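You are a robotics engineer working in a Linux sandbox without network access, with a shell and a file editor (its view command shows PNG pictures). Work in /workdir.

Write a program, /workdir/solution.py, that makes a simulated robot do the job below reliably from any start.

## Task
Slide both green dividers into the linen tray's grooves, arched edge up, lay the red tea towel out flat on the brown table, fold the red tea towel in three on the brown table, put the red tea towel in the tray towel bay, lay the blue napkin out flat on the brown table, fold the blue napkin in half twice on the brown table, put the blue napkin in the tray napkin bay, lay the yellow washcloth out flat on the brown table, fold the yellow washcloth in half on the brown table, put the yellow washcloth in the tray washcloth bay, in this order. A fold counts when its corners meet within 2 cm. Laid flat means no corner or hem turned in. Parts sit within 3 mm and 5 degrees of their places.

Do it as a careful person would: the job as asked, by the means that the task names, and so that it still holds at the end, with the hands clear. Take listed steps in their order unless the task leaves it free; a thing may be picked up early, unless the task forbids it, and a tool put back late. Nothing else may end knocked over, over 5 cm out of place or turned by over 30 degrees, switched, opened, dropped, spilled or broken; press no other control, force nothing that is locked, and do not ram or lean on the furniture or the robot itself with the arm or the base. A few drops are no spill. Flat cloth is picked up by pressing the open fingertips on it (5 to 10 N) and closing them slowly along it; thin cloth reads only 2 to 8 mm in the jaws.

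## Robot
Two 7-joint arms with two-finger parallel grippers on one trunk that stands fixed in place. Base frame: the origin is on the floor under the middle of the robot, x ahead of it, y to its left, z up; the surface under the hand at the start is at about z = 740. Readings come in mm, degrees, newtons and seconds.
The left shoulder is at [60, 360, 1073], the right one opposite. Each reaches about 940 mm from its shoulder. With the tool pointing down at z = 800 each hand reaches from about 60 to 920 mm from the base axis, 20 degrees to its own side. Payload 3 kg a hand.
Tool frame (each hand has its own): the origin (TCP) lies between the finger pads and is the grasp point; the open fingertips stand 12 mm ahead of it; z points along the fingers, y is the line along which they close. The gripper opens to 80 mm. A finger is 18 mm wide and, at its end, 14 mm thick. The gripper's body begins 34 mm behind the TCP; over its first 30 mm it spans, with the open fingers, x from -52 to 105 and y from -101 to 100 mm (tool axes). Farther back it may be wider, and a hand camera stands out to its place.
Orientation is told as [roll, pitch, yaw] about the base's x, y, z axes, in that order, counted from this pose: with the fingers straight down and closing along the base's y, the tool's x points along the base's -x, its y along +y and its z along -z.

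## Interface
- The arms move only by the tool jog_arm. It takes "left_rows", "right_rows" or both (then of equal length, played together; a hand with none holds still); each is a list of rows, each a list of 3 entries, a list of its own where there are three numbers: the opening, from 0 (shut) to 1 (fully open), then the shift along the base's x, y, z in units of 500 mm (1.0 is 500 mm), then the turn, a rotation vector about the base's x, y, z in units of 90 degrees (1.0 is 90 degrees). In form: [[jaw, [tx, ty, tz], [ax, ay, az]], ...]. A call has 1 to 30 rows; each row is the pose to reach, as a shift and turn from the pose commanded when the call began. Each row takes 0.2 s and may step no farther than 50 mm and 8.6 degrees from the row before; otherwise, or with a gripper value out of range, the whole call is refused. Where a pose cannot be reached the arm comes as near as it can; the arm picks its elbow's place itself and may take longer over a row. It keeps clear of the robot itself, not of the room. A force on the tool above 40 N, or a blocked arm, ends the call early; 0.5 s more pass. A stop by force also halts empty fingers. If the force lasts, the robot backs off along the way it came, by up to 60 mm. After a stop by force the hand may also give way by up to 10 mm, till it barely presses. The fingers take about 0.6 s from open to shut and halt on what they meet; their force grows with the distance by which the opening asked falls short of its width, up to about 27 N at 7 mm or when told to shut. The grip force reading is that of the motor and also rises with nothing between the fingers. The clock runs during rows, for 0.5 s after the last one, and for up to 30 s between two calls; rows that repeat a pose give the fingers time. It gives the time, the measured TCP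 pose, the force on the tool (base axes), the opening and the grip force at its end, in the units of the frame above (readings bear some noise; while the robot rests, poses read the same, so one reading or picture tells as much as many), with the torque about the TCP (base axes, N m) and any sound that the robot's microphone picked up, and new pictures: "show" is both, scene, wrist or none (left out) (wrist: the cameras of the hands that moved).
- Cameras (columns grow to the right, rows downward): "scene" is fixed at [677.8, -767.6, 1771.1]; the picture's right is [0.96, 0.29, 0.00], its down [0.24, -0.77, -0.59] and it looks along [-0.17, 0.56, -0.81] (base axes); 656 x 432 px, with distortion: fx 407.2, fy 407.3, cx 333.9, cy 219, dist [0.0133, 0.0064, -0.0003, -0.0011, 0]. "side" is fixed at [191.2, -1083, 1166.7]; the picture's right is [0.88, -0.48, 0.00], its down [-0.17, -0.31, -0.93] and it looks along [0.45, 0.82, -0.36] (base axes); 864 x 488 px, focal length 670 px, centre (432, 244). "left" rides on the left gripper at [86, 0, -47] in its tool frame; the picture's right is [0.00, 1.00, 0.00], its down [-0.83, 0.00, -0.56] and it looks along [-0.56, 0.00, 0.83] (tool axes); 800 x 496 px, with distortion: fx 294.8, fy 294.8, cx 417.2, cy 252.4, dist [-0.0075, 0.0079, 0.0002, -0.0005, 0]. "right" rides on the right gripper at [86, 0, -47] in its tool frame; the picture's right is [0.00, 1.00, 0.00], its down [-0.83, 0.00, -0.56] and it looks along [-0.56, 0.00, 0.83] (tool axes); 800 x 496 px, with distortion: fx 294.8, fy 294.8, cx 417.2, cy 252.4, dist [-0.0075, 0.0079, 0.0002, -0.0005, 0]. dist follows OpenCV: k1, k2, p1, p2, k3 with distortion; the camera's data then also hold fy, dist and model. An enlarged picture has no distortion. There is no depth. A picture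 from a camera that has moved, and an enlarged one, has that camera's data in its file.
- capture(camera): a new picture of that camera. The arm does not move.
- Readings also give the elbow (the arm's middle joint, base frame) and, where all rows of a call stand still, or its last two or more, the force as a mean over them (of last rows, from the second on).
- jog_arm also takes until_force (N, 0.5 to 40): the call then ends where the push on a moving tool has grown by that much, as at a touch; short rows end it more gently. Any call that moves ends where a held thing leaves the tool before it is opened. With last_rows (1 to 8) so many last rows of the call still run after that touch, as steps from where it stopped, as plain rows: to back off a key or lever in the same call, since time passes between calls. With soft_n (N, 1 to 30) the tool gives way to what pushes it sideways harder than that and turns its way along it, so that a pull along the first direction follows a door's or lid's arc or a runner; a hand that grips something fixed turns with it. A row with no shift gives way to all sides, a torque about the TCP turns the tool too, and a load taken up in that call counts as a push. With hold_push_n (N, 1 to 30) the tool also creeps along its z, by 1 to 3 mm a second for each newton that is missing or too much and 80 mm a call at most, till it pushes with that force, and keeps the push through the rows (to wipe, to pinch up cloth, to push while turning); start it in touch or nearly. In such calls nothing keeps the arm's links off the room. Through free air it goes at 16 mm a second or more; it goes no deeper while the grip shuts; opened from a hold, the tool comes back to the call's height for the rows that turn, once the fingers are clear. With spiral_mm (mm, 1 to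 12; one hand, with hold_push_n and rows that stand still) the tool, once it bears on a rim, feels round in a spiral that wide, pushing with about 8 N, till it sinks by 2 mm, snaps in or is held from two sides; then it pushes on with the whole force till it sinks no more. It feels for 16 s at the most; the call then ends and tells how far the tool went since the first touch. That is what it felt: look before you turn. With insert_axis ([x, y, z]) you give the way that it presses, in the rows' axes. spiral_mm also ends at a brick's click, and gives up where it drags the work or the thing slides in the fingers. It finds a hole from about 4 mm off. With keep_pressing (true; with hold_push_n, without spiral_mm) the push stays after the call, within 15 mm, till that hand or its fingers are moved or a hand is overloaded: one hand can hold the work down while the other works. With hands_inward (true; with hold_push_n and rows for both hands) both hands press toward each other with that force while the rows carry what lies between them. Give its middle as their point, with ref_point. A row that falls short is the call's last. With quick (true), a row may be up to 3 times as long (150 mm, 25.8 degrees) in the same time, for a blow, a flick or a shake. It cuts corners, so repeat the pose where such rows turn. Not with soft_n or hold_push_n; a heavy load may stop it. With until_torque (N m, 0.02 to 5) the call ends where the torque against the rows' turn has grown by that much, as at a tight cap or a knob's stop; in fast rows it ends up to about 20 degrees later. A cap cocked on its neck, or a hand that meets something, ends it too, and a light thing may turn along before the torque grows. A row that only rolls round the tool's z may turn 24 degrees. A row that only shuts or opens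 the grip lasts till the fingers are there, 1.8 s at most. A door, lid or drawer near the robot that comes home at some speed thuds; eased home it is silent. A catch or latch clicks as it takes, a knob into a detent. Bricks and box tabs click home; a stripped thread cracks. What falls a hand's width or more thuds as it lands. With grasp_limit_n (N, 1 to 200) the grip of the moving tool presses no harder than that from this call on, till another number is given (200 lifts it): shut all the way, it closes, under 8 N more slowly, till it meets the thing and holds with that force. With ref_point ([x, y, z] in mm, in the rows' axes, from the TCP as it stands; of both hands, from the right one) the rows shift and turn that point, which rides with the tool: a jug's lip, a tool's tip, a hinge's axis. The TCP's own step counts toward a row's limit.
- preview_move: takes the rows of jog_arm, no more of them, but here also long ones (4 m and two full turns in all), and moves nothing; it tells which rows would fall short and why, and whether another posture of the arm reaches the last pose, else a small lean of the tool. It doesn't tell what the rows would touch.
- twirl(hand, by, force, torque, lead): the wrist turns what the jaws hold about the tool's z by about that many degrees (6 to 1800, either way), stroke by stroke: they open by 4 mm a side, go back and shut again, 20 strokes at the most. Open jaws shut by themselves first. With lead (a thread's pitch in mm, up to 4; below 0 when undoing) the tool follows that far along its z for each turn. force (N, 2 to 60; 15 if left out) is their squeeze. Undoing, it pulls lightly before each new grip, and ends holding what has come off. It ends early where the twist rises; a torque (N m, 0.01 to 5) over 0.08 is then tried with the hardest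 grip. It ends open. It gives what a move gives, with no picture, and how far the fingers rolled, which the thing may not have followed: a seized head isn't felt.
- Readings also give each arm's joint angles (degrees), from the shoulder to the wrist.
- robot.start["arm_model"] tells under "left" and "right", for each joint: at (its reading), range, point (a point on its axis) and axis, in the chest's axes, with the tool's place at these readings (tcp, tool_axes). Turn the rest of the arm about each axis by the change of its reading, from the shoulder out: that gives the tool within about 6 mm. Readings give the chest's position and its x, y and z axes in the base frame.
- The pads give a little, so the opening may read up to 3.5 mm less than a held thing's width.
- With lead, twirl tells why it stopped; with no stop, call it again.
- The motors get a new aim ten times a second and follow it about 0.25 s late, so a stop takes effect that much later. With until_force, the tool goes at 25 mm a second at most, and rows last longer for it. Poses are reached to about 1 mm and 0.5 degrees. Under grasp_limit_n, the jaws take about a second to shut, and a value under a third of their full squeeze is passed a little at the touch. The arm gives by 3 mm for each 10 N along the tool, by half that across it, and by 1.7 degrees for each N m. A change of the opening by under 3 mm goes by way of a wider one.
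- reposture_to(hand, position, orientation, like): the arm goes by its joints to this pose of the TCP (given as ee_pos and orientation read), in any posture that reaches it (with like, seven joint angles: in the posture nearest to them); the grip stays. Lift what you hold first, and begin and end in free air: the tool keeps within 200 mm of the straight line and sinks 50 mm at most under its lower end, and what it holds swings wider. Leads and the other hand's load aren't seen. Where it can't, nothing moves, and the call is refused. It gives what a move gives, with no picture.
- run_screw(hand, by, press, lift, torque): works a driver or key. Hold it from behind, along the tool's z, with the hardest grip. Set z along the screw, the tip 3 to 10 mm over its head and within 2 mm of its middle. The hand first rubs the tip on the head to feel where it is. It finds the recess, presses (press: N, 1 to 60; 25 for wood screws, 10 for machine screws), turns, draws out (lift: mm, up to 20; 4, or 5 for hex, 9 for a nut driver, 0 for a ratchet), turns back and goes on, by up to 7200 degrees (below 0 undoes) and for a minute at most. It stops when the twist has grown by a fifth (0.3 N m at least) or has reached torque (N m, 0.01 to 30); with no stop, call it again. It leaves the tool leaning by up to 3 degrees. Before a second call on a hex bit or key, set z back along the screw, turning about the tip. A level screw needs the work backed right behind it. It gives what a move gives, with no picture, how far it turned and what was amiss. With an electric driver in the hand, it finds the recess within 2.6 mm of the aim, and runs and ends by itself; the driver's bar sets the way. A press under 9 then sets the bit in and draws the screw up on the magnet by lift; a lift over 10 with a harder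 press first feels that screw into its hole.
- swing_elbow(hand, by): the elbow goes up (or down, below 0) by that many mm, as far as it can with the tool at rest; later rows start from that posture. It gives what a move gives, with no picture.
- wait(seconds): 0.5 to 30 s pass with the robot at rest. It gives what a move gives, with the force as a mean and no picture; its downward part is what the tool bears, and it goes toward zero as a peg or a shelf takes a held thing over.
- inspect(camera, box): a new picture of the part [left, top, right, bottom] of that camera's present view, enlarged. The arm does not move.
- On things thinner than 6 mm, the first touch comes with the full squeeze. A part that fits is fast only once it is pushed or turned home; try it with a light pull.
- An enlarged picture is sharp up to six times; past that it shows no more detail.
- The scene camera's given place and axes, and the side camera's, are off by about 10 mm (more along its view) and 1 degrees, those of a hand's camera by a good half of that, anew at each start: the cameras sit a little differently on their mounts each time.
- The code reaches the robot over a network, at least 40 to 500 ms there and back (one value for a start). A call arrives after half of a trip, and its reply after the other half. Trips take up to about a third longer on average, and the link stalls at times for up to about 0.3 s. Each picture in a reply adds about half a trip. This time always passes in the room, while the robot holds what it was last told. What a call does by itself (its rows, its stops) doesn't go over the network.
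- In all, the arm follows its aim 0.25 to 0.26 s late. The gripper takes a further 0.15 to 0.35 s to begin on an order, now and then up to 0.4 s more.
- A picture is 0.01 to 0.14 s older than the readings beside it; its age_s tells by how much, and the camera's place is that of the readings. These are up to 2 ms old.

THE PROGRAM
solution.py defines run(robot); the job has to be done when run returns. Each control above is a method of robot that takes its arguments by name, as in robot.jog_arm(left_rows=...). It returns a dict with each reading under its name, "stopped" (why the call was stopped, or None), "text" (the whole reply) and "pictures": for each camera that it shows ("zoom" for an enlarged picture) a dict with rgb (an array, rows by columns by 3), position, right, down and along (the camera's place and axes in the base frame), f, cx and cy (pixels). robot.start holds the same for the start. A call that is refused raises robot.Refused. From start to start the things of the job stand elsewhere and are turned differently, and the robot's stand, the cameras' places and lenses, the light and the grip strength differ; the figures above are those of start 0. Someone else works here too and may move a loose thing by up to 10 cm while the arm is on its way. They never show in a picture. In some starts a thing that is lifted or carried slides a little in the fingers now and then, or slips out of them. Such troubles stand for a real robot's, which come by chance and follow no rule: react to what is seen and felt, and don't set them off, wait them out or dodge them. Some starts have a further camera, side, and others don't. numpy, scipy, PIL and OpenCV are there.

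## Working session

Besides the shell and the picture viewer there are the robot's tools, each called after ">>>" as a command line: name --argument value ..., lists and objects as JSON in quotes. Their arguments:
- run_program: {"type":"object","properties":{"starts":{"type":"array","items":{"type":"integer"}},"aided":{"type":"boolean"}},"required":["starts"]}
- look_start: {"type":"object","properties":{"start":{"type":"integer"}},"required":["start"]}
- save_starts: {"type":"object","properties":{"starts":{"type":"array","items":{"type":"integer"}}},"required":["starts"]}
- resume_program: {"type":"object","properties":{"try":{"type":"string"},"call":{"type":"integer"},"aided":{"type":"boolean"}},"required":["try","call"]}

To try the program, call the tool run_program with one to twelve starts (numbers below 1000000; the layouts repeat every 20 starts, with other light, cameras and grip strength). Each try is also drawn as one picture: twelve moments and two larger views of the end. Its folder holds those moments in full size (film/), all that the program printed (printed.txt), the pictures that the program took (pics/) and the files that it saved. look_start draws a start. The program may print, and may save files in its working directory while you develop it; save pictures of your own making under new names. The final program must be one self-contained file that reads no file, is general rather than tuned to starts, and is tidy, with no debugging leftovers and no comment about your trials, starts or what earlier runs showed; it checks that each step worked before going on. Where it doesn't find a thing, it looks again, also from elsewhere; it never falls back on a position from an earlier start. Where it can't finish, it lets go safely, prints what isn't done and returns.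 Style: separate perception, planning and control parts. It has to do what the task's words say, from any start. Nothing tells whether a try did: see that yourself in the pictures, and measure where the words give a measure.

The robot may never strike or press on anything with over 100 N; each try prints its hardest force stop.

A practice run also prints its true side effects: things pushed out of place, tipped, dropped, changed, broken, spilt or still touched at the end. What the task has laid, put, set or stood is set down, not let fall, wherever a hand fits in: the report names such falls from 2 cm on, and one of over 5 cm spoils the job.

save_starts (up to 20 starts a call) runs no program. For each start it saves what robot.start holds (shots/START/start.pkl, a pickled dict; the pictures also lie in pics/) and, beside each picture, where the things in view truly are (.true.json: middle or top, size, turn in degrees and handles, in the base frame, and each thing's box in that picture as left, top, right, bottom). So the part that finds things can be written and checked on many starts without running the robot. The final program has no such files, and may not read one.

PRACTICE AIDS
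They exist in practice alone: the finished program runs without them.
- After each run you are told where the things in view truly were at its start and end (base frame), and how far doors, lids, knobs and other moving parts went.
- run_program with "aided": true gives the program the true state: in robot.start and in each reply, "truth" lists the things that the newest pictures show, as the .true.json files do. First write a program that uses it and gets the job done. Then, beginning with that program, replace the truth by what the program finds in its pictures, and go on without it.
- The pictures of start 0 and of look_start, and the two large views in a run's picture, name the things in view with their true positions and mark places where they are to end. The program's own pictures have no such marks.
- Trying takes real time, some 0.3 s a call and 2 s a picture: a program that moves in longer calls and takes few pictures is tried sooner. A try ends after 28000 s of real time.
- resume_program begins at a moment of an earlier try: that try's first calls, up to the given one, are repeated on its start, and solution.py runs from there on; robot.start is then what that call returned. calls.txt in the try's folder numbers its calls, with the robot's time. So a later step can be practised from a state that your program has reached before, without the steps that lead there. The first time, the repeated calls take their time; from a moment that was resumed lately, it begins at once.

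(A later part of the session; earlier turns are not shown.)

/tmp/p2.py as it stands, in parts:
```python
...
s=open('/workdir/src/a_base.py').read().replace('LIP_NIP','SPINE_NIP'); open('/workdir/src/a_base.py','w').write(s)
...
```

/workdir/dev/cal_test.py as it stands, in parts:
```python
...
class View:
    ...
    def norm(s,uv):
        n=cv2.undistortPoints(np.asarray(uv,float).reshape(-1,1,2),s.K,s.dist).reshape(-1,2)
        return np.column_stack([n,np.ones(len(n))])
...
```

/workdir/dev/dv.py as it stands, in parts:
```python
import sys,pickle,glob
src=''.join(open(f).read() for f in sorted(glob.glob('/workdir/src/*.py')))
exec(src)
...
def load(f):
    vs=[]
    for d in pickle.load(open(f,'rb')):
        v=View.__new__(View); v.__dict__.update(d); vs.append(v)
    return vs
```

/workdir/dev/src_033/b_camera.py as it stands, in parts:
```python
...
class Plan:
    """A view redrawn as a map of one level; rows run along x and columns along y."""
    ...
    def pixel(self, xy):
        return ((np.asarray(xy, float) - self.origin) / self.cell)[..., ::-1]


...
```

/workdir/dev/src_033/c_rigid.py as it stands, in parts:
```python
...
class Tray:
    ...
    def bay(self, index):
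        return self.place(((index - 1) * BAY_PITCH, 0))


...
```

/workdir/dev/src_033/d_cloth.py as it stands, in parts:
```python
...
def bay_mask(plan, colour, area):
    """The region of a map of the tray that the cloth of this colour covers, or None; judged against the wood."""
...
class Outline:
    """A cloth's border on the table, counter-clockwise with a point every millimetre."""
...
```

```bash
cd /workdir; for s in 5 17 7 10 11; do echo == $s; grep -a -A14 "FOLD blue 4" runs/034_start$s/log.txt | grep -a -E "press|carry|back_off|shut" | sed -E 's/J\[[^]]*\] E\[[^]]*\]//g' | cut -c1-200; done; python3 dev/sheet.py v/a.png 5 384 $(for s in 5 17 7 10 11; do ls runs/034_start$s/o*b.jpg | tail -1; done) runs/034_start{5,17,7,10,11}/f*_bacopen_r.jpg runs/034_start{5,17,7,10,11}/b*b.jpg; ls runs/034_start7; cat src/a_base.py | sed -n 1,75p; cat src/d_cloth.py
```

```text
== 5
[115] shut_on<pinch t=336.0  r:[577.2,161.8,763.5][2.3,0.0,93.4] F[-0.3 -0.1  0. ] w53.7 g0.1 
[116] press<press t=341.2 hold inse STOP in row 14 (right hand): the held thing left the tool; the commanded pose is now the measured r:[564.5,162.8,754.3][3.2,-0.5,93.3] F[-0.3  0.1  0.9] w19.9 g0.6 
[117] press<press t=344.8 hold inse  r:[553.1,162.4,756.3][4.2,-0.3,93.1] F[ 1.6 -1.  10.1] w7.1 g21.0 
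[118] carry<lay_in t=351.5  r:[623.3,-275.9,808.4][0.1,0.2,0.3] F[-0.8 -0.3 -1.1] w3.8 g9.0 
[119] carry<lay_in t=355.6  r:[623.9,-524.3,772.9][0.1,0.2,0.3] F[ 0.4 -0.4  0.6] w3.6 g8.9 
[120] back_off<lay_in t=358.0  r:[625.2,-538.5,772.3][0.1,0.2,0.4] F[ 0.3  0.  -0.2] w31.5 g0.0 
[121] back_off<lay_in t=360.3  r:[624.5,-544.7,819.7][0.1,0.3,0.3] F[-0.2  0.1  0.6] w20.0 g0.1 
[122] back_off<lay_in t=361.3  r:[624.1,-545.7,901.7][0.0,0.2,0.3] F[ 1.  -0.4 -0.4] w56.3 g0.1 
== 17
[115] shut_on<pinch t=355.5  r:[573.6,164.8,763.5][2.0,-0.1,90.5] F[-1.   0.2  0.2] w54.5 g0.0 
[116] press<press t=361.1 hold inse STOP in row 15 (right hand): the held thing left the tool; the commanded pose is now the measured r:[562.8,164.9,754.3][3.2,-0.1,90.1] F[ 1.3 -0.3  1.7] w22.6 g0.1 
[117] press<press t=368.7 hold inse  r:[549.9,165.2,754.4][4.5,-0.5,90.5] F[2.2 0.5 7.5] w8.5 g9.9 
[118] carry<lay_in t=375.6  r:[623.3,-274.7,808.6][0.2,0.5,-0.1] F[ 0.1 -0.4 -0.6] w3.0 g36.6 
[119] carry<lay_in t=379.9  r:[626.0,-521.5,773.5][-0.1,0.4,0.0] F[0.  0.8 3. ] w3.1 g37.7 
[120] back_off<lay_in t=382.5  r:[625.6,-535.2,772.5][0.0,0.4,0.1] F[-0.7  0.8  0.2] w32.0 g0.0 
[121] back_off<lay_in t=385.2  r:[625.3,-540.5,819.9][0.0,0.3,0.1] F[-0.6  0.7  0.5] w20.3 g0.1 
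[122] back_off<lay_in t=386.9  r:[625.5,-540.9,899.6][0.0,0.3,0.1] F[-0.2  0.1  0. ] w56.1 g0.1 
== 7
[117] shut_on<pinch t=340.1  r:[579.5,167.4,763.5][2.0,-0.1,94.3] F[ 1.3 -0.3 -0.7] w53.5 g0.0 
[118] press<press t=345.5 hold inse STOP in row 17 (right hand): the held thing left the tool; the commanded pose is now the measured r:[565.8,167.0,754.1][4.1,-0.2,94.1] F[0.6 0.1 2.3] w15.3 g0.6 
[119] press<press t=347.0 hold inse STOP in row 3 (right hand): the held thing left the tool; the commanded pose is now the measured  r:[561.5,167.6,754.6][4.1,-0.4,94.5] F[-0.5  0.9  1.5] w8.2 g1.6 
[120] press<press t=348.6 hold inse  r:[556.6,166.8,754.1][4.4,0.0,94.4] F[2.1 0.6 8.8] w4.2 g25.7 
[121] carry<lay_in t=355.3  r:[626.2,-273.8,810.6][0.1,-0.1,-0.3] F[-0.7 -0.1 -0.3] w3.6 g23.6 
[122] carry<lay_in t=356.1  r:[626.3,-273.7,810.4][0.1,0.0,-0.3] F[ 0.8 -0.1 -0.7] w3.6 g23.7 
[123] carry<lay_in t=359.9  r:[624.2,-509.5,771.1][0.1,0.0,0.2] F[-0.6  0.2  0.3] w3.6 g24.0 
[124] back_off<lay_in t=362.4  r:[624.0,-529.2,771.1][0.2,0.1,0.2] F[0.  0.4 0.5] w39.7 g0.0 
[125] back_off<lay_in t=364.4  r:[624.1,-539.5,819.1][0.1,0.0,0.3] F[-0.3 -0.5  0.4] w19.7 g0.0 
[126] back_off<lay_in t=365.4  r:[625.1,-541.0,899.5][0.1,0.0,0.3] F[ 0.9  0.1 -0.7] w55.3 g0.0 
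== 10
[117] shut_on<pinch t=332.3  r:[571.8,163.6,764.5][2.1,-0.3,92.0] F[-1.  -0.3 -0.3] w53.8 g0.0 
[118] press<press t=339.3 hold inse  r:[548.4,163.6,754.2][4.3,-0.3,92.0] F[0.3 1.1 8.2] w3.9 g21.8 
[119] carry<lay_in t=346.0  r:[625.7,-274.9,808.7][0.1,0.1,-0.4] F[ 0.   0.  -0.2] w3.5 g22.1 
[120] carry<lay_in t=349.9  r:[624.8,-511.6,772.0][0.1,0.1,-0.3] F[-0.4  0.5 -0.2] w3.5 g21.7 
[121] back_off<lay_in t=352.4  r:[624.2,-530.0,772.1][0.1,0.1,-0.4] F[-1.   0.5 -0.7] w39.4 g0.1 
[122] back_off<lay_in t=354.6  r:[622.8,-539.3,819.5][0.1,0.1,-0.4] F[ 0.1  0.3 -0.7] w19.5 g0.2 
[123] back_off<lay_in t=355.7  r:[621.7,-539.8,898.6][0.1,0.1,-0.3] F[ 0.7  0.2 -0.4] w55.5 g0.0 
== 11
[128] shut_on<pinch t=360.4  r:[573.3,167.3,762.5][1.8,0.1,89.2] F[ 0.6 -0.2  0. ] w54.1 g0.0 
[129] press<press t=365.7 hold inse STOP in row 17 (right hand): the held thing left the tool; the commanded pose is now the measured r:[558.5,168.7,754.3][4.1,-0.5,88.8] F[0.5 0.  0.8] w18.3 g0.3 
[130] press<press t=368.7 hold inse  r:[549.4,169.7,754.3][4.3,-0.3,88.8] F[ 0.8 -0.1  9.5] w3.9 g23.2 
[131] carry<lay_in t=375.1  r:[623.6,-273.6,810.5][0.2,0.3,-0.1] F[ 1.2 -0.3 -0.3] w3.4 g22.2 
[132] carry<lay_in t=378.9  r:[626.7,-510.7,772.5][-0.1,0.1,0.0] F[-0.6 -0.3  0.3] w3.4 g22.1 
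[133] back_off<lay_in t=381.3  r:[626.3,-529.6,771.8][-0.1,0.1,0.0] F[ 0.1 -0.1 -0.2] w39.6 g0.1 
[134] back_off<lay_in t=383.2  r:[626.4,-539.1,819.4][0.2,0.3,0.1] F[ 0.5 -0.4 -0.6] w19.9 g0.1 
[135] back_off<lay_in t=384.7  r:[627.0,-539.5,899.5][0.1,0.3,0.1] F[0.3 0.2 0.7] w55.6 g0.0 
15
b129b.jpg
bay129b.pkl
c132_bay_r.jpg
c132_bay_r.pkl
calls.txt
f091_setA_r.jpg
f092_setB_r.jpg
f103_pre_r.jpg
f104_shut_l.jpg
f104_shut_r.jpg
f106_drahang_l.jpg
f106_drahang_r.jpg
f124_bacopen_r.jpg
film
film.png
log.txt
o010r.jpg
o020b.jpg
o031y.jpg
o041b.jpg
o058b.jpg
o073b.jpg
o087b.jpg
o100b.jpg
o114b.jpg
p010.pkl
p020.pkl
p031.pkl
p041.pkl
p058.pkl
p073.pkl
p087.pkl
p100.pkl
p114.pkl
pics
printed.txt
solution.py
"""Fits the linen tray's two dividers, then spreads, folds and stows three cloths.

Lengths are in mm, angles in degrees, places in the robot's base frame. The parts:
geometry, perception (pictures to poses and outlines), planning (poses and outlines to
grasps and paths), control (the arms) and the job that ties them together.
"""
import contextlib
import itertools
import math
from collections import namedtuple

import cv2
import numpy as np
from scipy import ndimage
from scipy.interpolate import BPoly
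from scipy.optimize import least_squares
from scipy.spatial.transform import Rotation

# The robot.
HANDS = ("left", "right")
SHOULDER = {"left": (60.0, 360.0, 1073.0), "right": (60.0, -360.0, 1073.0)}
UPPER_ARM, FOREARM = 326.6, 392.8
ARM_LENGTH, ARM_FOLDED = 719.0, 235.0  # shoulder to wrist, at the most and at the least
WRIST_BACK, WRIST_ASIDE = 207.0, 88.0  # the wrist, from the TCP
FINGERTIP = 12.3                       # ahead of the TCP
FULL_OPENING = 80.0
CAMERA_AT = np.array([86.0, 0.0, -47.0])
CAMERA_ALONG = np.array([-0.559, 0.0, 0.829])
NOMINAL_TABLE = 740.0

# The tray and its dividers.
TRAY_LENGTH, TRAY_WIDTH = 580.0, 313.0
TRAY_RIM, TRAY_FLOOR = 45.0, 8.0       # above the table
GROOVE_AT, RIB_OUTSIDE = 98.0, 12.4    # from the tray's middle, from the groove's middle
BAY_PITCH = 191.5
DIVIDER_THICK, DIVIDER_LENGTH, DIVIDER_HEIGHT = 10.0, 292.0, 52.0
ARCH_RUN, ARCH_RISE = 36.0, 15.0
REST_LENGTH, REST_WIDTH = 180.0, 80.0

# How the fingers shut on cloth: how far in from its border or a line the inner one starts, their
# opening, the inner one's share of the travel, the push on the table, how much lower the outer one
# stands and the least that the jaws read when they hold every layer.
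Nip = namedtuple("Nip", "bite opening drift press step least", defaults=(0, 0))
HEM_NIP, LINE_NIP, RIM_NIP = Nip(30, 40, 0, 7), Nip(20, 40, 0.5, 7), Nip(20, 40, 0.5, 10)
SPINE_NIP, STACK_NIP = Nip(46, 54, 0, 9, 2.5), Nip(60, 64, 0.5, 9, 0, 5.6)

# The cloths, in the order of their bays. For a fold the cloth is pinched along the line at a share
# of its extent from the side that lies farthest along a way, and laid down along that way; it is
# then so many layers thick and so long along x and y. Fingers gather only a layer that they touch,
# so before a second fold a rim of the lower layer is laid bare. A cloth is stowed by the side that
# lies farthest along its handle, and is drawn into its bay along its lead.
Fold = namedtuple("Fold", "way share layers extent rim", defaults=(0,))
Cloth = namedtuple("Cloth", "name colour length width thick folds handle nip lead")
TOWEL = Cloth("red tea towel", "red", 420.0, 252.0, 1.3,
              (Fold((1, 0), 0.672, 3, (140, 252)),), (1, 0), SPINE_NIP, (-1, 0))
NAPKIN = Cloth("blue napkin", "blue", 290.0, 290.0, 0.9,
               (Fold((0, 1), 0.503, 2, (296, 146)), Fold((1, 0), 0.5, 4, (148, 148), 11)),
               (1, 0), SPINE_NIP, (0, -1))
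WASHCLOTH = Cloth("yellow washcloth", "yellow", 260.0, 260.0, 3.1,
                  (Fold((1, 0), 0.5, 2, (134, 262)),), (0, 1), STACK_NIP, (0, 1))
CLOTHS = (TOWEL, NAPKIN, WASHCLOTH)


class Unfinished(Exception):
    """A step could not be brought to its end."""


# ======================================================================================
# Geometry
# ======================================================================================

UP = np.array([0.0, 0.0, 1.0])
Pose = namedtuple("Pose", "at axes")



# ======================================================================================
# Perception: cloths
# ======================================================================================

Tip = namedtuple("Tip", "at index arms inward angle trueness")


def cloth_tones(plan, area):
    """For each colour, where a map shows it for sure and where it may, judged against the table."""
    rgb = cv2.GaussianBlur(plan.rgb.astype(np.float32), (0, 0), 0.8)
    tone = np.log(rgb + 4)
    sample = tone[area][::7]
    warm, sandy = sample[:, 0] - sample[:, 1], sample[:, 1] - sample[:, 2]
    brown = ((warm > 0.08) & (warm < 0.5) & (sandy > 0.08) & (sandy < 0.55)
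             & (abs(warm - sandy) < 0.2) & (sample[:, 1] < 5.1))
    tone -= np.median(sample[brown] if brown.sum() > 200 else sample, axis=0)
    u, v, light = tone[..., 0] - tone[..., 1], tone[..., 1] - tone[..., 2], tone.mean(-1)
    glaring = (rgb[..., 1] > 232) & (rgb.max(-1) > 246)
    sure = {"red": (u - v > 0.42) & (u > 0.25) & (light > -0.7),
            "blue": (u + v < -1.1) & (v < -0.45) & (light > -1),
            "yellow": (v - u > 0.55) & (u > -0.42) & (light > -0.3)
            | glaring & (rgb[..., 0] > 246) & (rgb[..., 2] < 200)}
    likely = {"red": (u - v > 0.24) & (light > -0.55) | glaring
              | (light > 0.5) & (v - u < 0.15) & (u + v > -0.75),
              "blue": (u + v < -0.8) & (v < -0.35) | glaring & (rgb[..., 2] > rgb[..., 0]),
              "yellow": (v - u > 0.3) & (u > -0.45) & (light > -0.1)
              | (v - u > 0.6) & (u > -0.3) & (light > -0.9)
              | (glaring | (light > 0.6) & (u < -0.08)) & (rgb[..., 2] <= rgb[..., 0])}
    return {colour: morph(mask & area, cv2.MORPH_OPEN, 2) for colour, mask in sure.items()}, likely


def cloth_mask(plan, colour, area, wood=False):
    """The region of a map that the cloth of this colour covers, or None; pale wood can look yellow."""
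    area = area & plan.seen
    if area.sum() < 5000:
        return None
    sure, likely = cloth_tones(plan, area)
    sure["yellow"] &= np.logical_not(wood)
    if not sure[colour].any():
        return None
    distance = {name: ndimage.distance_transform_edt(~mask) for name, mask in sure.items() if mask.any()}
    nearest = distance[colour] < np.min(list(distance.values()), axis=0) + 3
    mask = likely[colour] & area & nearest & (distance[colour] < (42 if colour == "red" else 120))
    mask = morph(ndimage.binary_fill_holes(morph(mask, cv2.MORPH_CLOSE, 2)), cv2.MORPH_OPEN, 1)
    labels, count = ndimage.label(mask)
    mask = labels == 1 + np.argmax(np.bincount(labels[sure[colour]], minlength=count + 2)[1:])
    return mask if mask.sum() > 3000 else None


def bay_mask(plan, colour, area):
    """The region of a map of the tray that the cloth of this colour covers, or None; judged against the wood."""
    rgb = cv2.GaussianBlur(plan.rgb.astype(np.float32), (0, 0), 0.8)
    u, v = np.moveaxis(-np.diff(np.log(rgb + 4)), -1, 0)
    area = area & plan.seen
    wooden = area & (u > 0) & (u < 0.42) & (v > 0.28) & (v < 0.75)
    if wooden.sum() > 500:
        u, v = u - np.median(u[wooden]), v - np.median(v[wooden])
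    mask = {"red": (u - v > 0.22) & (v < -0.1),
            "blue": (u + v < -0.6) & (v < -0.35) & (v - u < 0.4) & (rgb[..., 2] >= rgb[..., 1] - 1),
            "yellow": (u > -0.42) & (v - u > 0.28 + 2 * np.maximum(u, 0)) | (rgb[..., :2].min(-1) > 238)}
    mask = morph(ndimage.binary_fill_holes(morph(mask[colour] & area, cv2.MORPH_CLOSE, 1)), cv2.MORPH_OPEN, 2)
    labels, count = ndimage.label(mask)
    mask = labels == 1 + np.argmax(np.bincount(labels.ravel(), minlength=count + 2)[1:])
    return mask if mask.sum() > 6000 else None


def fit_line(points):
    """A point on the best line, its direction from first to last, and the scatter about it."""
    middle = points.mean(0)
    _, spread, ways = np.linalg.svd(points - middle, full_matrices=False)
    return middle, ways[0] * np.sign(ways[0] @ (points[-1] - points[0])), spread[1] / math.sqrt(len(points))


def bell(value, width):
    return math.exp(-0.5 * (value / width) ** 2)


class Outline:
    """A cloth's border on the table, counter-clockwise with a point every millimetre."""

    def __init__(self, plan, mask):
        self.plan, self.mask = plan, mask
        self.area, self.centre = float(mask.sum()), plan.xy[mask].mean(0)
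        self.cut_off = (mask & ~ndimage.binary_erosion(plan.seen, iterations=3)).sum() > 20
        loop = ndimage.gaussian_filter1d(plan.place(max(contours(mask), key=len)), 1.5, axis=0, mode="wrap")
        loop = loop if cross2(loop, np.roll(loop, -1, 0)).sum() > 0 else loop[::-1]
        loop = np.vstack([loop, loop[:1]])
        run = np.r_[0, np.cumsum(np.linalg.norm(np.diff(loop, axis=0), axis=1))]
        self.points = np.column_stack([np.interp(np.arange(run[-1]), run, values) for values in loop.T])
        before = self.points - np.roll(self.points, 16, 0)
        after = np.roll(self.points, -16, 0) - self.points
        bend = np.degrees(np.arctan2(cross2(before, after), (before * after).sum(1)))
        peaks = (bend > 30) & (bend >= ndimage.maximum_filter1d(bend, 31, mode="wrap"))
        self.tips = [self.tip(index) for index in np.flatnonzero(peaks)]

    def arc(self, first, last):
        """The border's points from one index on to another."""
        count = len(self.points)
        return self.points[(first + np.arange((last - first) % count + 1)) % count]

    def tip(self, index):
        """A bend of the border, with how much it looks like one of the cloth's own corners."""
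        (a, back, rough_a), (b, on, rough_b) = (fit_line(self.arc(index - 36, index - 5)[::-1]),
                                                fit_line(self.arc(index + 5, index + 36)))
        angle, at = math.degrees(math.acos(np.clip(back @ on, -1, 1))), self.points[index]
        meet = a + back * cross2(b - a, on) / cross2(back, on) if 12 < angle < 168 else at
        blunt = np.linalg.norm(self.arc(index - 8, index + 8) - meet, axis=1).min()
        trueness = (bell(angle - 89, 12) * bell(max(blunt - 2, 0), 2.5)
                    * bell(max(rough_a, rough_b, 0.45) - 0.45, 0.8))
        inward = unit(back + on) if angle < 120 else unit(left_of(on - back))
        return Tip(meet if blunt < 4 else at, index, (back, on), inward, angle, trueness)

    def covers(self, xy):
        """True for those places that lie on the cloth."""
        column, row = np.moveaxis(np.clip(np.round(self.plan.pixel(xy)).astype(int), 0, len(self.mask) - 1), -1, 0)
        return self.mask[row, column]

    def box(self):
        """The corners of the smallest rectangle round the cloth."""
        return cv2.boxPoints(cv2.minAreaRect(self.points.astype(np.float32))).astype(float)

    def corners(self):
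        """The border's outermost points toward the four corners of its box, counter-clockwise."""
        box = self.box()
        ways = [unit(box[k] - box[k - 1]) + unit(box[k] - box[(k + 1) % 4]) for k in range(4)]
        return sorted((self.tip(int(np.argmax(self.points @ way))) for way in ways), key=lambda tip: tip.index)


class Frame:
    """The four-sided figure that an outline's straight sides make, and how far the outline strays."""

    def __init__(self, outline, way=(1, 0)):
        tips = outline.corners()
        first = max(range(4), key=lambda k: (tips[k - 1].at + tips[k].at) @ way)
        self.tips = [tips[(first + k) % 4] for k in (-2, -1, 0, 1)]
        arcs = [outline.arc(self.tips[k - 1].index, self.tips[k].index) for k in range(4)]
        lines = [fit_line(arc[len(arc) // 8:len(arc) - len(arc) // 8]) for arc in arcs]
        self.corners = np.array([a + u * cross2(b - a, v) / max(cross2(u, v), 0.1)
                                 for (a, u, _), (b, v, _) in zip(lines, lines[1:] + lines[:1])])
        self.sides = np.linalg.norm(self.corners - np.roll(self.corners, 1, 0), axis=1)
        self.cut = np.array([np.linalg.norm(outline.points - corner, axis=1).min() * (not outline.covers(corner))
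                             for corner in self.corners])
        self.bulge = max(abs(cross2(way, arc - at)).max() for arc, (at, way, _) in zip(arcs, lines))


def is_flat(outline, cloth, leeway=0.0):
    """True if the whole cloth shows, its length along x, with square corners and straight hems."""
    frame = Frame(outline)
    error = frame.sides - (cloth.width, cloth.length) * 2
    return (frame.cut.max() < 7.8 + leeway and frame.bulge < 11 + 1.5 * leeway
            and error.min() > -8 - 0.018 * cloth.length - leeway / 2 and error.max() < 13)


def is_folded(outline, fold):
    """True if the outline is the one that this fold makes when the corners meet."""
    frame = Frame(outline)
    sides = vec(*fold.extent[::-1] * 2)
    error = frame.sides - sides
    return frame.cut.max() < 15 and frame.bulge < 15 and error.min() > -15 and (error < np.where(sides > 200, 18, 13)).all()
```

View /workdir/v/a.png

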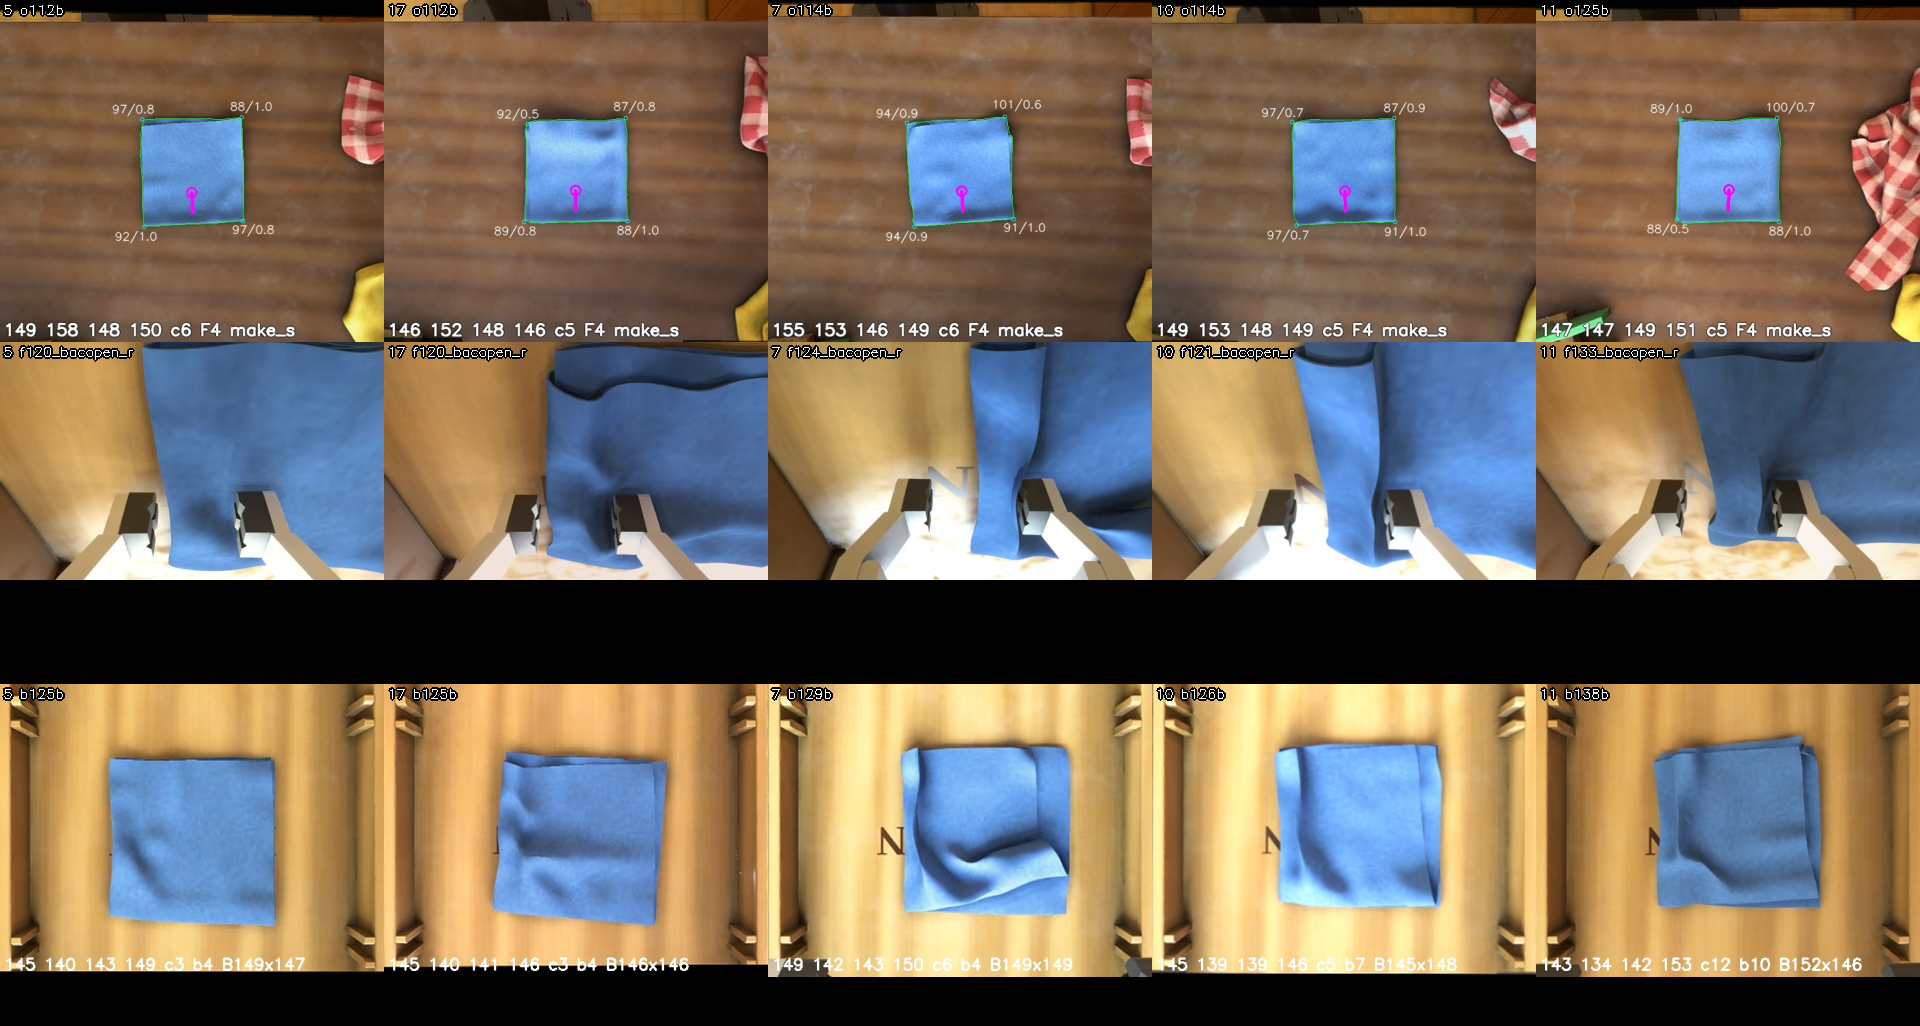

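```bash
cd /workdir; cat dev/xc.py dev/build.sh; cat /tmp/d7.py; cat src/b_camera.py | sed -n 1,141p | grep -n -A32 "^class Plan"
```

```text
def wide(arms,hands,tag,box=(167,168,667,478),px=(600,372)):
    for h in hands:
        p=SPY[0].r.inspect(camera=h,box=list(box))['pictures']['zoom']
        cv2.imwrite(f'f{SPY[0].n:03d}_{tag}_{h[0]}.jpg',cv2.resize(p['rgb'][:,:,::-1],px,interpolation=cv2.INTER_AREA))
def near(arms,hands,tag): wide(arms,hands,tag,(247,200,587,410))
def peek(arms,h,pose,tag):
    if feasible(h,pose) and arms.fly(h,pose):
        arms.go(h,pose,80,hold=1); p=arms.picture(h,[237,140,597,340])
        cv2.imwrite(f'c{SPY[0].n:03d}_{tag}_{h[0]}.jpg',cv2.resize(p['rgb'][:,:,::-1],(720,400),interpolation=cv2.INTER_AREA))
        pickle.dump(({k:v for k,v in p.items() if k!='rgb'},p['rgb'].shape,arms.mount[h]),open(f'c{SPY[0].n:03d}_{tag}_{h[0]}.pkl','wb'))
    else: log('NOTE nopeek',tag,h)
def close_look(arms,o,tag,hands=HANDS):
    lo,hi=o.points[:,1].min(),o.points[:,1].max()
    P={'left':viewpoint(vec(o.centre[0],hi-15,742),150,-90,-12),'right':viewpoint(vec(o.centre[0],lo+15,742),150,90,-12)}
    if P['left'].at[1]>480: P['left']=viewpoint(vec(o.centre[0],hi-15,742),170,-90,5)
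    for h in hands: peek(arms,h,P[h],tag)
def desc(o):
    f=Frame(o); b=o.box(); s=[b[1]-b[0],b[2]-b[1]]; s.sort(key=lambda v:-abs(unit(v)[0]))
    return ' '.join('%d'%s for s in f.sides)+' c%d b%d'%(f.cut.max(),f.bulge)+' B%.0fx%.0f'%(size(s[0]),size(s[1]))
def instrument(L,limit):
    arms,H=L.arms,L.hands; Linen.PATIENCE=limit
    def mark(what,hands):
        who=sys._getframe(1).f_code.co_name
        if who in('lay_in','back_off') or who=='drape' and LAST.get('two'):
            wide(arms,list(hands),who[:3]+what); log('NOTE',who,what,[arms.width(h) for h in hands])
    H.mark=mark
    LAST['athold']=lambda hands: LAST.get('two') and near(arms,list(hands),'shut')
    def bay(o,s,c):
        log('NOTE BAY',c.colour,o and desc(o),s.scene.tray.middle,round(s.scene.tray.angle,1))
        if o:
            im=o.plan.rgb[:,:,::-1].copy(); truth(c,'bay'); pickle.dump((cv2.imencode('.png',im)[1],o.plan.origin,s.scene.tray.middle,s.scene.tray.angle),open(f'bay{SPY[0].n:03d}{c.colour[0]}.pkl','wb'))
            im=cv2.resize(im[70:330,30:370],None,fx=1.5,fy=1.5,interpolation=cv2.INTER_CUBIC); cv2.putText(im,desc(o)+' '+LAST.get('var',''),(5,380),0,.7,(255,255,255),2); cv2.imwrite(f'b{SPY[0].n:03d}{c.colour[0]}.jpg',im)
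    wrap(ClothHands,'look_in_bay',bay)
    def folded(r,s,c,o,f): LAST['tag']='F%d'%f.layers
    wrap(Linen,'make_fold',folded)
    wrap(Linen,'fold',lambda r,s,c,o,f: log('NOTE FOLD',c.colour,f.layers,bool(r),desc(LAST['o']),'t=%d'%arms.reading['t']))
    wrap(Linen,'flatten',lambda r,s,c,**k: log('NOTE FLAT',c.colour,desc(r),'t=%d'%arms.reading['t']))
def top_look(H,c,tag):
    arms=H.arms; o=H.look(c); log('NOTE far',is_folded(o,c.folds[-1]),desc(o)); spot=H.places[c]; H.clear_for(['right'])
    v=arms.view_from('right',overhead('right',lifted(spot,H.z),290 if c is NAPKIN else 330,180 if c is NAPKIN else 180),0.6)
    o2=H.outline_in(v,c,spot); o2=o2 if o2 and not o2.cut_off else o
    i,j=np.round(o2.plan.pixel(o2.centre)).astype(int)[::-1]; r=115 if c is NAPKIN else 160
    im=o2.plan.rgb[i-r:i+r,j-r:j+r,::-1]; pickle.dump((cv2.imencode('.png',im)[1],np.packbits(o2.mask[i-r:i+r,j-r:j+r])),open(f'top{SPY[0].n:03d}{c.colour[0]}.pkl','wb'))
    im=cv2.resize(im,(460,460),interpolation=cv2.INTER_CUBIC)
    cv2.putText(im,desc(o2),(5,452),0,.65,(255,255,255),2); cv2.imwrite(f't{SPY[0].n:03d}_{tag}.jpg',im); log('NOTE top',tag,desc(o2))
    close_look(arms,o,tag,['right']); return o
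#!/bin/bash
# build.sh [experiment file]: dev build with logging
cd /workdir; cat src/*.py dev/keys.py dev/debug.py dev/dc.py dev/dbg2.py $@ > solution.py; python3 -m py_compile solution.py && python3 -m pyflakes solution.py 2>/dev/null | head -20
exec(open('/workdir/dev/dry.py').read())
O={k:(c,dict(c.__dict__)) for k,c in (('L',Linen),('H',ClothHands))}
for key in map(int,sys.argv[1:]):
    for c,d in O.values():
        for n,f in d.items():
            if callable(f): setattr(c,n,f)
    fk,L=fake(); bare_scene=quick_scene=lambda r:(L.arms,L.scene); state={}
    fk.r.update(left_ft_torque=[0,0,0],right_ft_torque=[0,0,0])
    def lk(s,c):
        tag=LAST.get('tag') or ('B' if not state.get((c,'first')) else None); state[c,'first']=1
        if sys._getframe(1).f_code.co_name=='bare_rim': tag='F2'
        if tag and len(tag)==2 and tag[0] in 'rb': tag={'r':'F3','b':'F4'}[tag[0]]
        if sys._getframe(1).f_code.co_name=='top_look': tag='F%d'%c.folds[-1].layers
        R={('red',None):(355,775,10,262),('red','F3'):(HEM[0]-3,HEM[0]+137,10,262),('blue',None):(352,642,10,300),('blue','F2'):(410,700,66,216),('blue','F4'):(460,605,128,274),('yellow',None):(352,612,10,270),('yellow','F2'):(342,476,-130,130)}
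        o=rect(*R.get((c.colour,tag),(400,600,50,300))); _looked(o,s,c); return o
    def lb(s,c):
        s.clear_for(['right']); n=state[c]=state.get(c,0)+1
        if n in(1,): return None
        b=s.scene.tray.bay(CLOTHS.index(c)); e=vec(*c.folds[-1].extent)/2
        o=rect(500-e[0],500+e[0],-e[1],e[1]); p=o.plan; p.origin=p.origin+b-(500,0); p.xy=p.xy+b-(500,0); return Outline(p,o.mask)
    SAVE=False; ClothHands.look=lk; ClothHands.look_in_bay=lb; Linen.make_room=lambda s,c:None; LIMIT=5000; ClothHands.outline_in=lambda *a:None
    fk.start['pictures']['zoom']=fk.start['pictures']['left']
    EXP(SPY[0],key); print(key,round(fk.r['t']),len(fk.worst),*fk.worst[:14],sep='\n  ')
61:class Plan:
62-    """A view redrawn as a map of one level; rows run along x and columns along y."""
63-
64-    def __init__(self, view, centre, half, z, cell=1.0):
65-        self.origin, self.cell = np.asarray(centre, float)[:2] - half, cell
66-        steps = cell * np.arange(int(2 * half / cell))
67-        self.xy = self.origin + np.stack(np.meshgrid(steps, steps, indexing="ij"), -1)
68-        self.rgb, self.seen = view.colours(lifted(self.xy, z))
69-
70-    def place(self, pixels):
71-        return self.origin + self.cell * np.asarray(pixels, float)[..., ::-1]
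72-
73-    def pixel(self, xy):
74-        return ((np.asarray(xy, float) - self.origin) / self.cell)[..., ::-1]
75-
76-
77-def morph(mask, operation, radius):
78-    disk = cv2.getStructuringElement(cv2.MORPH_ELLIPSE, (2 * radius + 1,) * 2)
79-    return cv2.morphologyEx(mask.astype(np.uint8), operation, disk) > 0
80-
81-
82-def contours(mask):
83-    found = cv2.findContours(mask.astype(np.uint8), cv2.RETR_EXTERNAL, cv2.CHAIN_APPROX_NONE)[0]
84-    return [contour[:, 0] for contour in found]
85-
86-
87-def match_features(views, centre):
88-    """Rows of (view, other view, image point, other image point) that show the same spot."""
89-    sift = cv2.SIFT_create(1500, contrastThreshold=0.008)
90-    features = []
91-    for view in views:
92-        plan = Plan(view, centre, 420, NOMINAL_TABLE + 5)
93-        spots, marks = sift.detectAndCompute(cv2.cvtColor(plan.rgb, cv2.COLOR_RGB2GRAY),
```

```bash
cd /workdir; cat > /tmp/e1.py <<'EOF'
import glob,pickle,re,sys
exec(''.join(open(f).read() for f in sorted(glob.glob('/workdir/src/*.py'))))
def edges(plan,mask):
    light=np.log(plan.rgb.astype(np.float32).mean(-1)+4)
    def grad(s): return np.stack([ndimage.gaussian_filter(light,s,order=o) for o in ((1,0),(0,1))],-1)
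    return np.linalg.norm(grad(0.7)-grad(2.0),axis=-1)
tiles=[]
for f in sorted(glob.glob('/workdir/runs/03[0-9]_start*/bay*%s.pkl'%sys.argv[1]))[-int(sys.argv[2]):]:
    im,origin,mid,ang=pickle.load(open(f,'rb')); rgb=cv2.imdecode(im,1)[:,:,::-1]
    p=Plan.__new__(Plan); p.origin=origin; p.cell=1.0; st=np.arange(len(rgb)); p.xy=origin+np.stack(np.meshgrid(st,st,indexing='ij'),-1); p.rgb=rgb; p.seen=rgb.sum(-1)>0
    m=bay_mask(p,{'b':'blue','y':'yellow'}[sys.argv[1]],(abs(p.xy-mid)<(300,165)).all(-1)); o=Outline(p,m)
    e=edges(p,m); d=ndimage.distance_transform_edt(m)
    log=open(f.rsplit('/',1)[0]+'/log.txt',errors='ignore').read(); n=int(re.search(r'bay(\d+)',f)[1])
    w=[x for x in re.findall(r'\[(\d+)\] (?:press|shut_on|pinch)<\w+ t=\S+ hold.* w([-\d.]+)',log) if int(x[0])<n]
    i,j=np.round(p.pixel(o.centre)).astype(int)[::-1]; r=95; rr=95 if sys.argv[1]=='b' else 150; j=np.clip(j,rr,400-rr)
    a=rgb[i-r:i+r,j-rr:j+rr,::-1].copy(); b=np.clip(e/0.03*255,0,255).astype(np.uint8)*(d>3); b=np.dstack([b,b*(d>21),b*(d>21)])[i-r:i+r,j-rr:j+rr].astype(np.uint8)
    t=cv2.resize(np.hstack([a,b]),None,fx=1.25,fy=1.25); cv2.putText(t,f.split('/')[3].replace('_start','/')+' w'+(w[-1][1] if w else '')+' n%.4f'%np.median(e[d>5]),(3,14),0,.5,(255,255,255),1); tiles.append(t)
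c=4 if sys.argv[1]=='b' else 2
while len(tiles)%c: tiles.append(tiles[0]*0)
cv2.imwrite('/workdir/v/a.png',np.vstack([np.hstack(tiles[k:k+c]) for k in range(0,len(tiles),c)])); print(len(tiles))
EOF
python3 /tmp/e1.py b 24; grep -a -n -E "LOOK|Unfin|not found" runs/025_start11/log.txt | tail -8; tail -45 runs/025_start11/log.txt | sed -E 's/J\[[^]]*\] E\[[^]]*\]//g' | cut -c1-170 | grep -v inspect | head -30; grep -a "truly, at the end" -r runs/025_start11/*.txt | cut -c1-600
```

```text
24
301:   LOOK blue area 0.747 sides [298, 136, 313, 308] cut [ 3.  0. 25. 31.] bulge 33 at [553.3 127.1]
318:   LOOK blue area 1.022 sides [294, 293, 291, 291] cut [2. 4. 4. 5.] bulge 5 at [493.8 172. ]
335:   LOOK blue area 0.524 sides [147, 292, 149, 298] cut [2. 4. 3. 0.] bulge 4 at [551.5 188.9]
351:   LOOK blue area 0.511 sides [147, 293, 148, 285] cut [ 5. 10.  0.  0.] bulge 10 at [555. 191.]
355:   LOOK blue area 0.511 sides [147, 293, 148, 285] cut [ 5. 10.  0.  0.] bulge 10 at [555.2 191.1]
368:   LOOK blue area 0.261 sides [146, 151, 148, 148] cut [11.  5.  2.  2.] bulge 11 at [465.1 240.5]
416:    raise Unfinished(f"the {cloth.name} was not found")
417:<run_path>.Unfinished: the blue napkin was not found
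[312] carry<trail t=817.0  l:[433.5,294.3,760.9][-1.5,-1.2,-135.2] F[ 0.  -0.8  3.3] w3.4 
[313] let_go<trail t=818.2  l:[432.6,294.7,760.0][-1.4,-1.1,-135.2] F[-0.8  0.6  1.8] w34.0 
[314] let_go<trail t=819.4  l:[432.9,295.5,784.6][-1.5,-1.1,-135.1] F[ 0.5 -0.6 -0.8] w34.2 
[315] let_go<trail t=820.5  l:[431.1,297.5,886.1][-1.5,-1.1,-135.2] F[-0.2 -0.6 -0.7] w34.2 
[316] fly<view_of t=824.8 hand posi orie like  l:[514.3,89.6,1162.2][0.0,23.7,0.0] F[0.1 0.1 0.9] w34.2  r:[400.3,-380.0,1050.4][-0.2,0.1,59.9] F[0.2 0.8 0.6] w43.4 
[317] view_of<look t=826.3  l:[514.3,90.7,1162.7][0.1,24.3,0.0] F[ 0.1 -0.6  0.4] w80.0 
[319] fly<view_of t=828.2 hand posi orie like  l:[579.1,99.8,1162.1][0.0,24.1,0.0] F[0.5 0.1 0.2] w80.0  r:[400.4,-380.2,1050.4][-0.2,0.1,59.9] F[-0.3 -0.9  0.4] w43.4 
[320] view_of<look t=829.2  l:[579.2,100.0,1163.1][0.0,24.1,0.0] F[ 0.8 -1.1 -0.6] w80.0 
[322] fly<view_of t=833.0 hand posi orie like  l:[678.3,299.4,1162.5][-0.1,23.9,-89.8] F[ 0.6 -0.1 -0.8] w80.0  r:[400.3,-380.0,1050.4][-0.2,0.1,59.9] F[0.  0.  0.3] w43.
[323] view_of<look t=833.9  l:[677.7,298.0,1162.6][-0.1,23.9,-90.3] F[-0.9  0.5  0.3] w80.0 
[325] fly<clear_for t=837.2 hand posi orie like  l:[329.9,470.1,1120.3][0.0,0.0,-90.2] F[-0.9  0.1  0. ] w80.0  r:[400.2,-380.0,1050.5][-0.2,0.1,59.9] F[-0.3  0.4 -0.5] w
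[326] fly<view_of t=840.5 hand posi orie like  l:[330.0,470.1,1120.2][0.0,0.0,-90.2] F[ 0.6 -0.7  0.4] w80.0  r:[629.2,-199.7,1162.0][-0.3,24.0,-0.1] F[ 0.3 -0.1  0. ] w4
[327] view_of<look t=841.9  r:[629.6,-200.4,1162.3][0.2,24.2,0.1] F[-0.3  0.4 -0.4] w79.6 
[329] fly<clear_for t=845.8 hand posi orie like  l:[329.9,470.0,1120.2][-0.1,0.0,-90.2] F[ 0.4 -0.1 -1.4] w80.0  r:[400.2,-379.8,1050.0][-0.1,0.2,59.9] F[0.3 0.4 0.1] w79
[330] fly<view_of t=849.7 hand posi orie like  l:[579.2,100.1,1162.3][0.1,23.8,-0.3] F[-0.1 -0.2  0.4] w80.0  r:[400.1,-380.0,1050.0][0.0,0.3,59.8] F[-0.3 -0.6 -0.4] w79.
[331] view_of<look t=850.7  l:[579.3,100.1,1162.2][-0.1,24.3,0.1] F[-0.2  0.3 -0.5] w80.0 
[333] fly<view_of t=854.5 hand posi orie like  l:[678.4,298.4,1162.1][-0.2,24.2,-90.0] F[ 0.   0.5 -0.2] w80.0  r:[400.2,-379.9,1050.0][0.0,0.3,59.8] F[-0.2  0.   1.4] w7
[334] view_of<look t=855.4  l:[677.8,299.4,1162.8][0.1,23.7,-89.9] F[ 0.5  0.1 -0.2] w80.0 
[336] fly<clear_for t=858.9 hand posi orie like  l:[329.5,469.5,1119.7][-0.1,0.2,-89.9] F[0.  0.5 0.1] w80.0  r:[400.1,-379.9,1050.0][0.0,0.3,59.8] F[ 0.2 -0.3  0.3] w79.
[337] fly<view_of t=862.1 hand posi orie like  l:[330.0,470.0,1120.0][0.1,-0.2,-89.9] F[-0.7 -0.6 -0.5] w80.0  r:[629.4,-200.1,1162.4][0.0,24.0,0.0] F[0.5 1.5 0.8] w79.6 
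[338] view_of<look t=863.0  r:[629.3,-200.5,1162.4][0.0,24.0,0.0] F[-0.6  0.1  0.2] w79.6 
Traceback (most recent call last):
  File "solution.py", line 2036, in run
    try: EXP(s,which(robot)) if 'EXP' in globals() else _run(s)
         ~~~^^^^^^^^^^^^^^^^
  File "solution.py", line 2145, in EXP
    LAST['two']=False; o=L.fold(c,L.flatten(c,shake=attempt>0),c.folds[0]); LAST['two']=True
                                  ~~~~~~~~~^^^^^^^^^^^^^^^^^^^
  File "solution.py", line 2024, in _w
    r=g(*a,**k); after(r,*a,**k); return r
```

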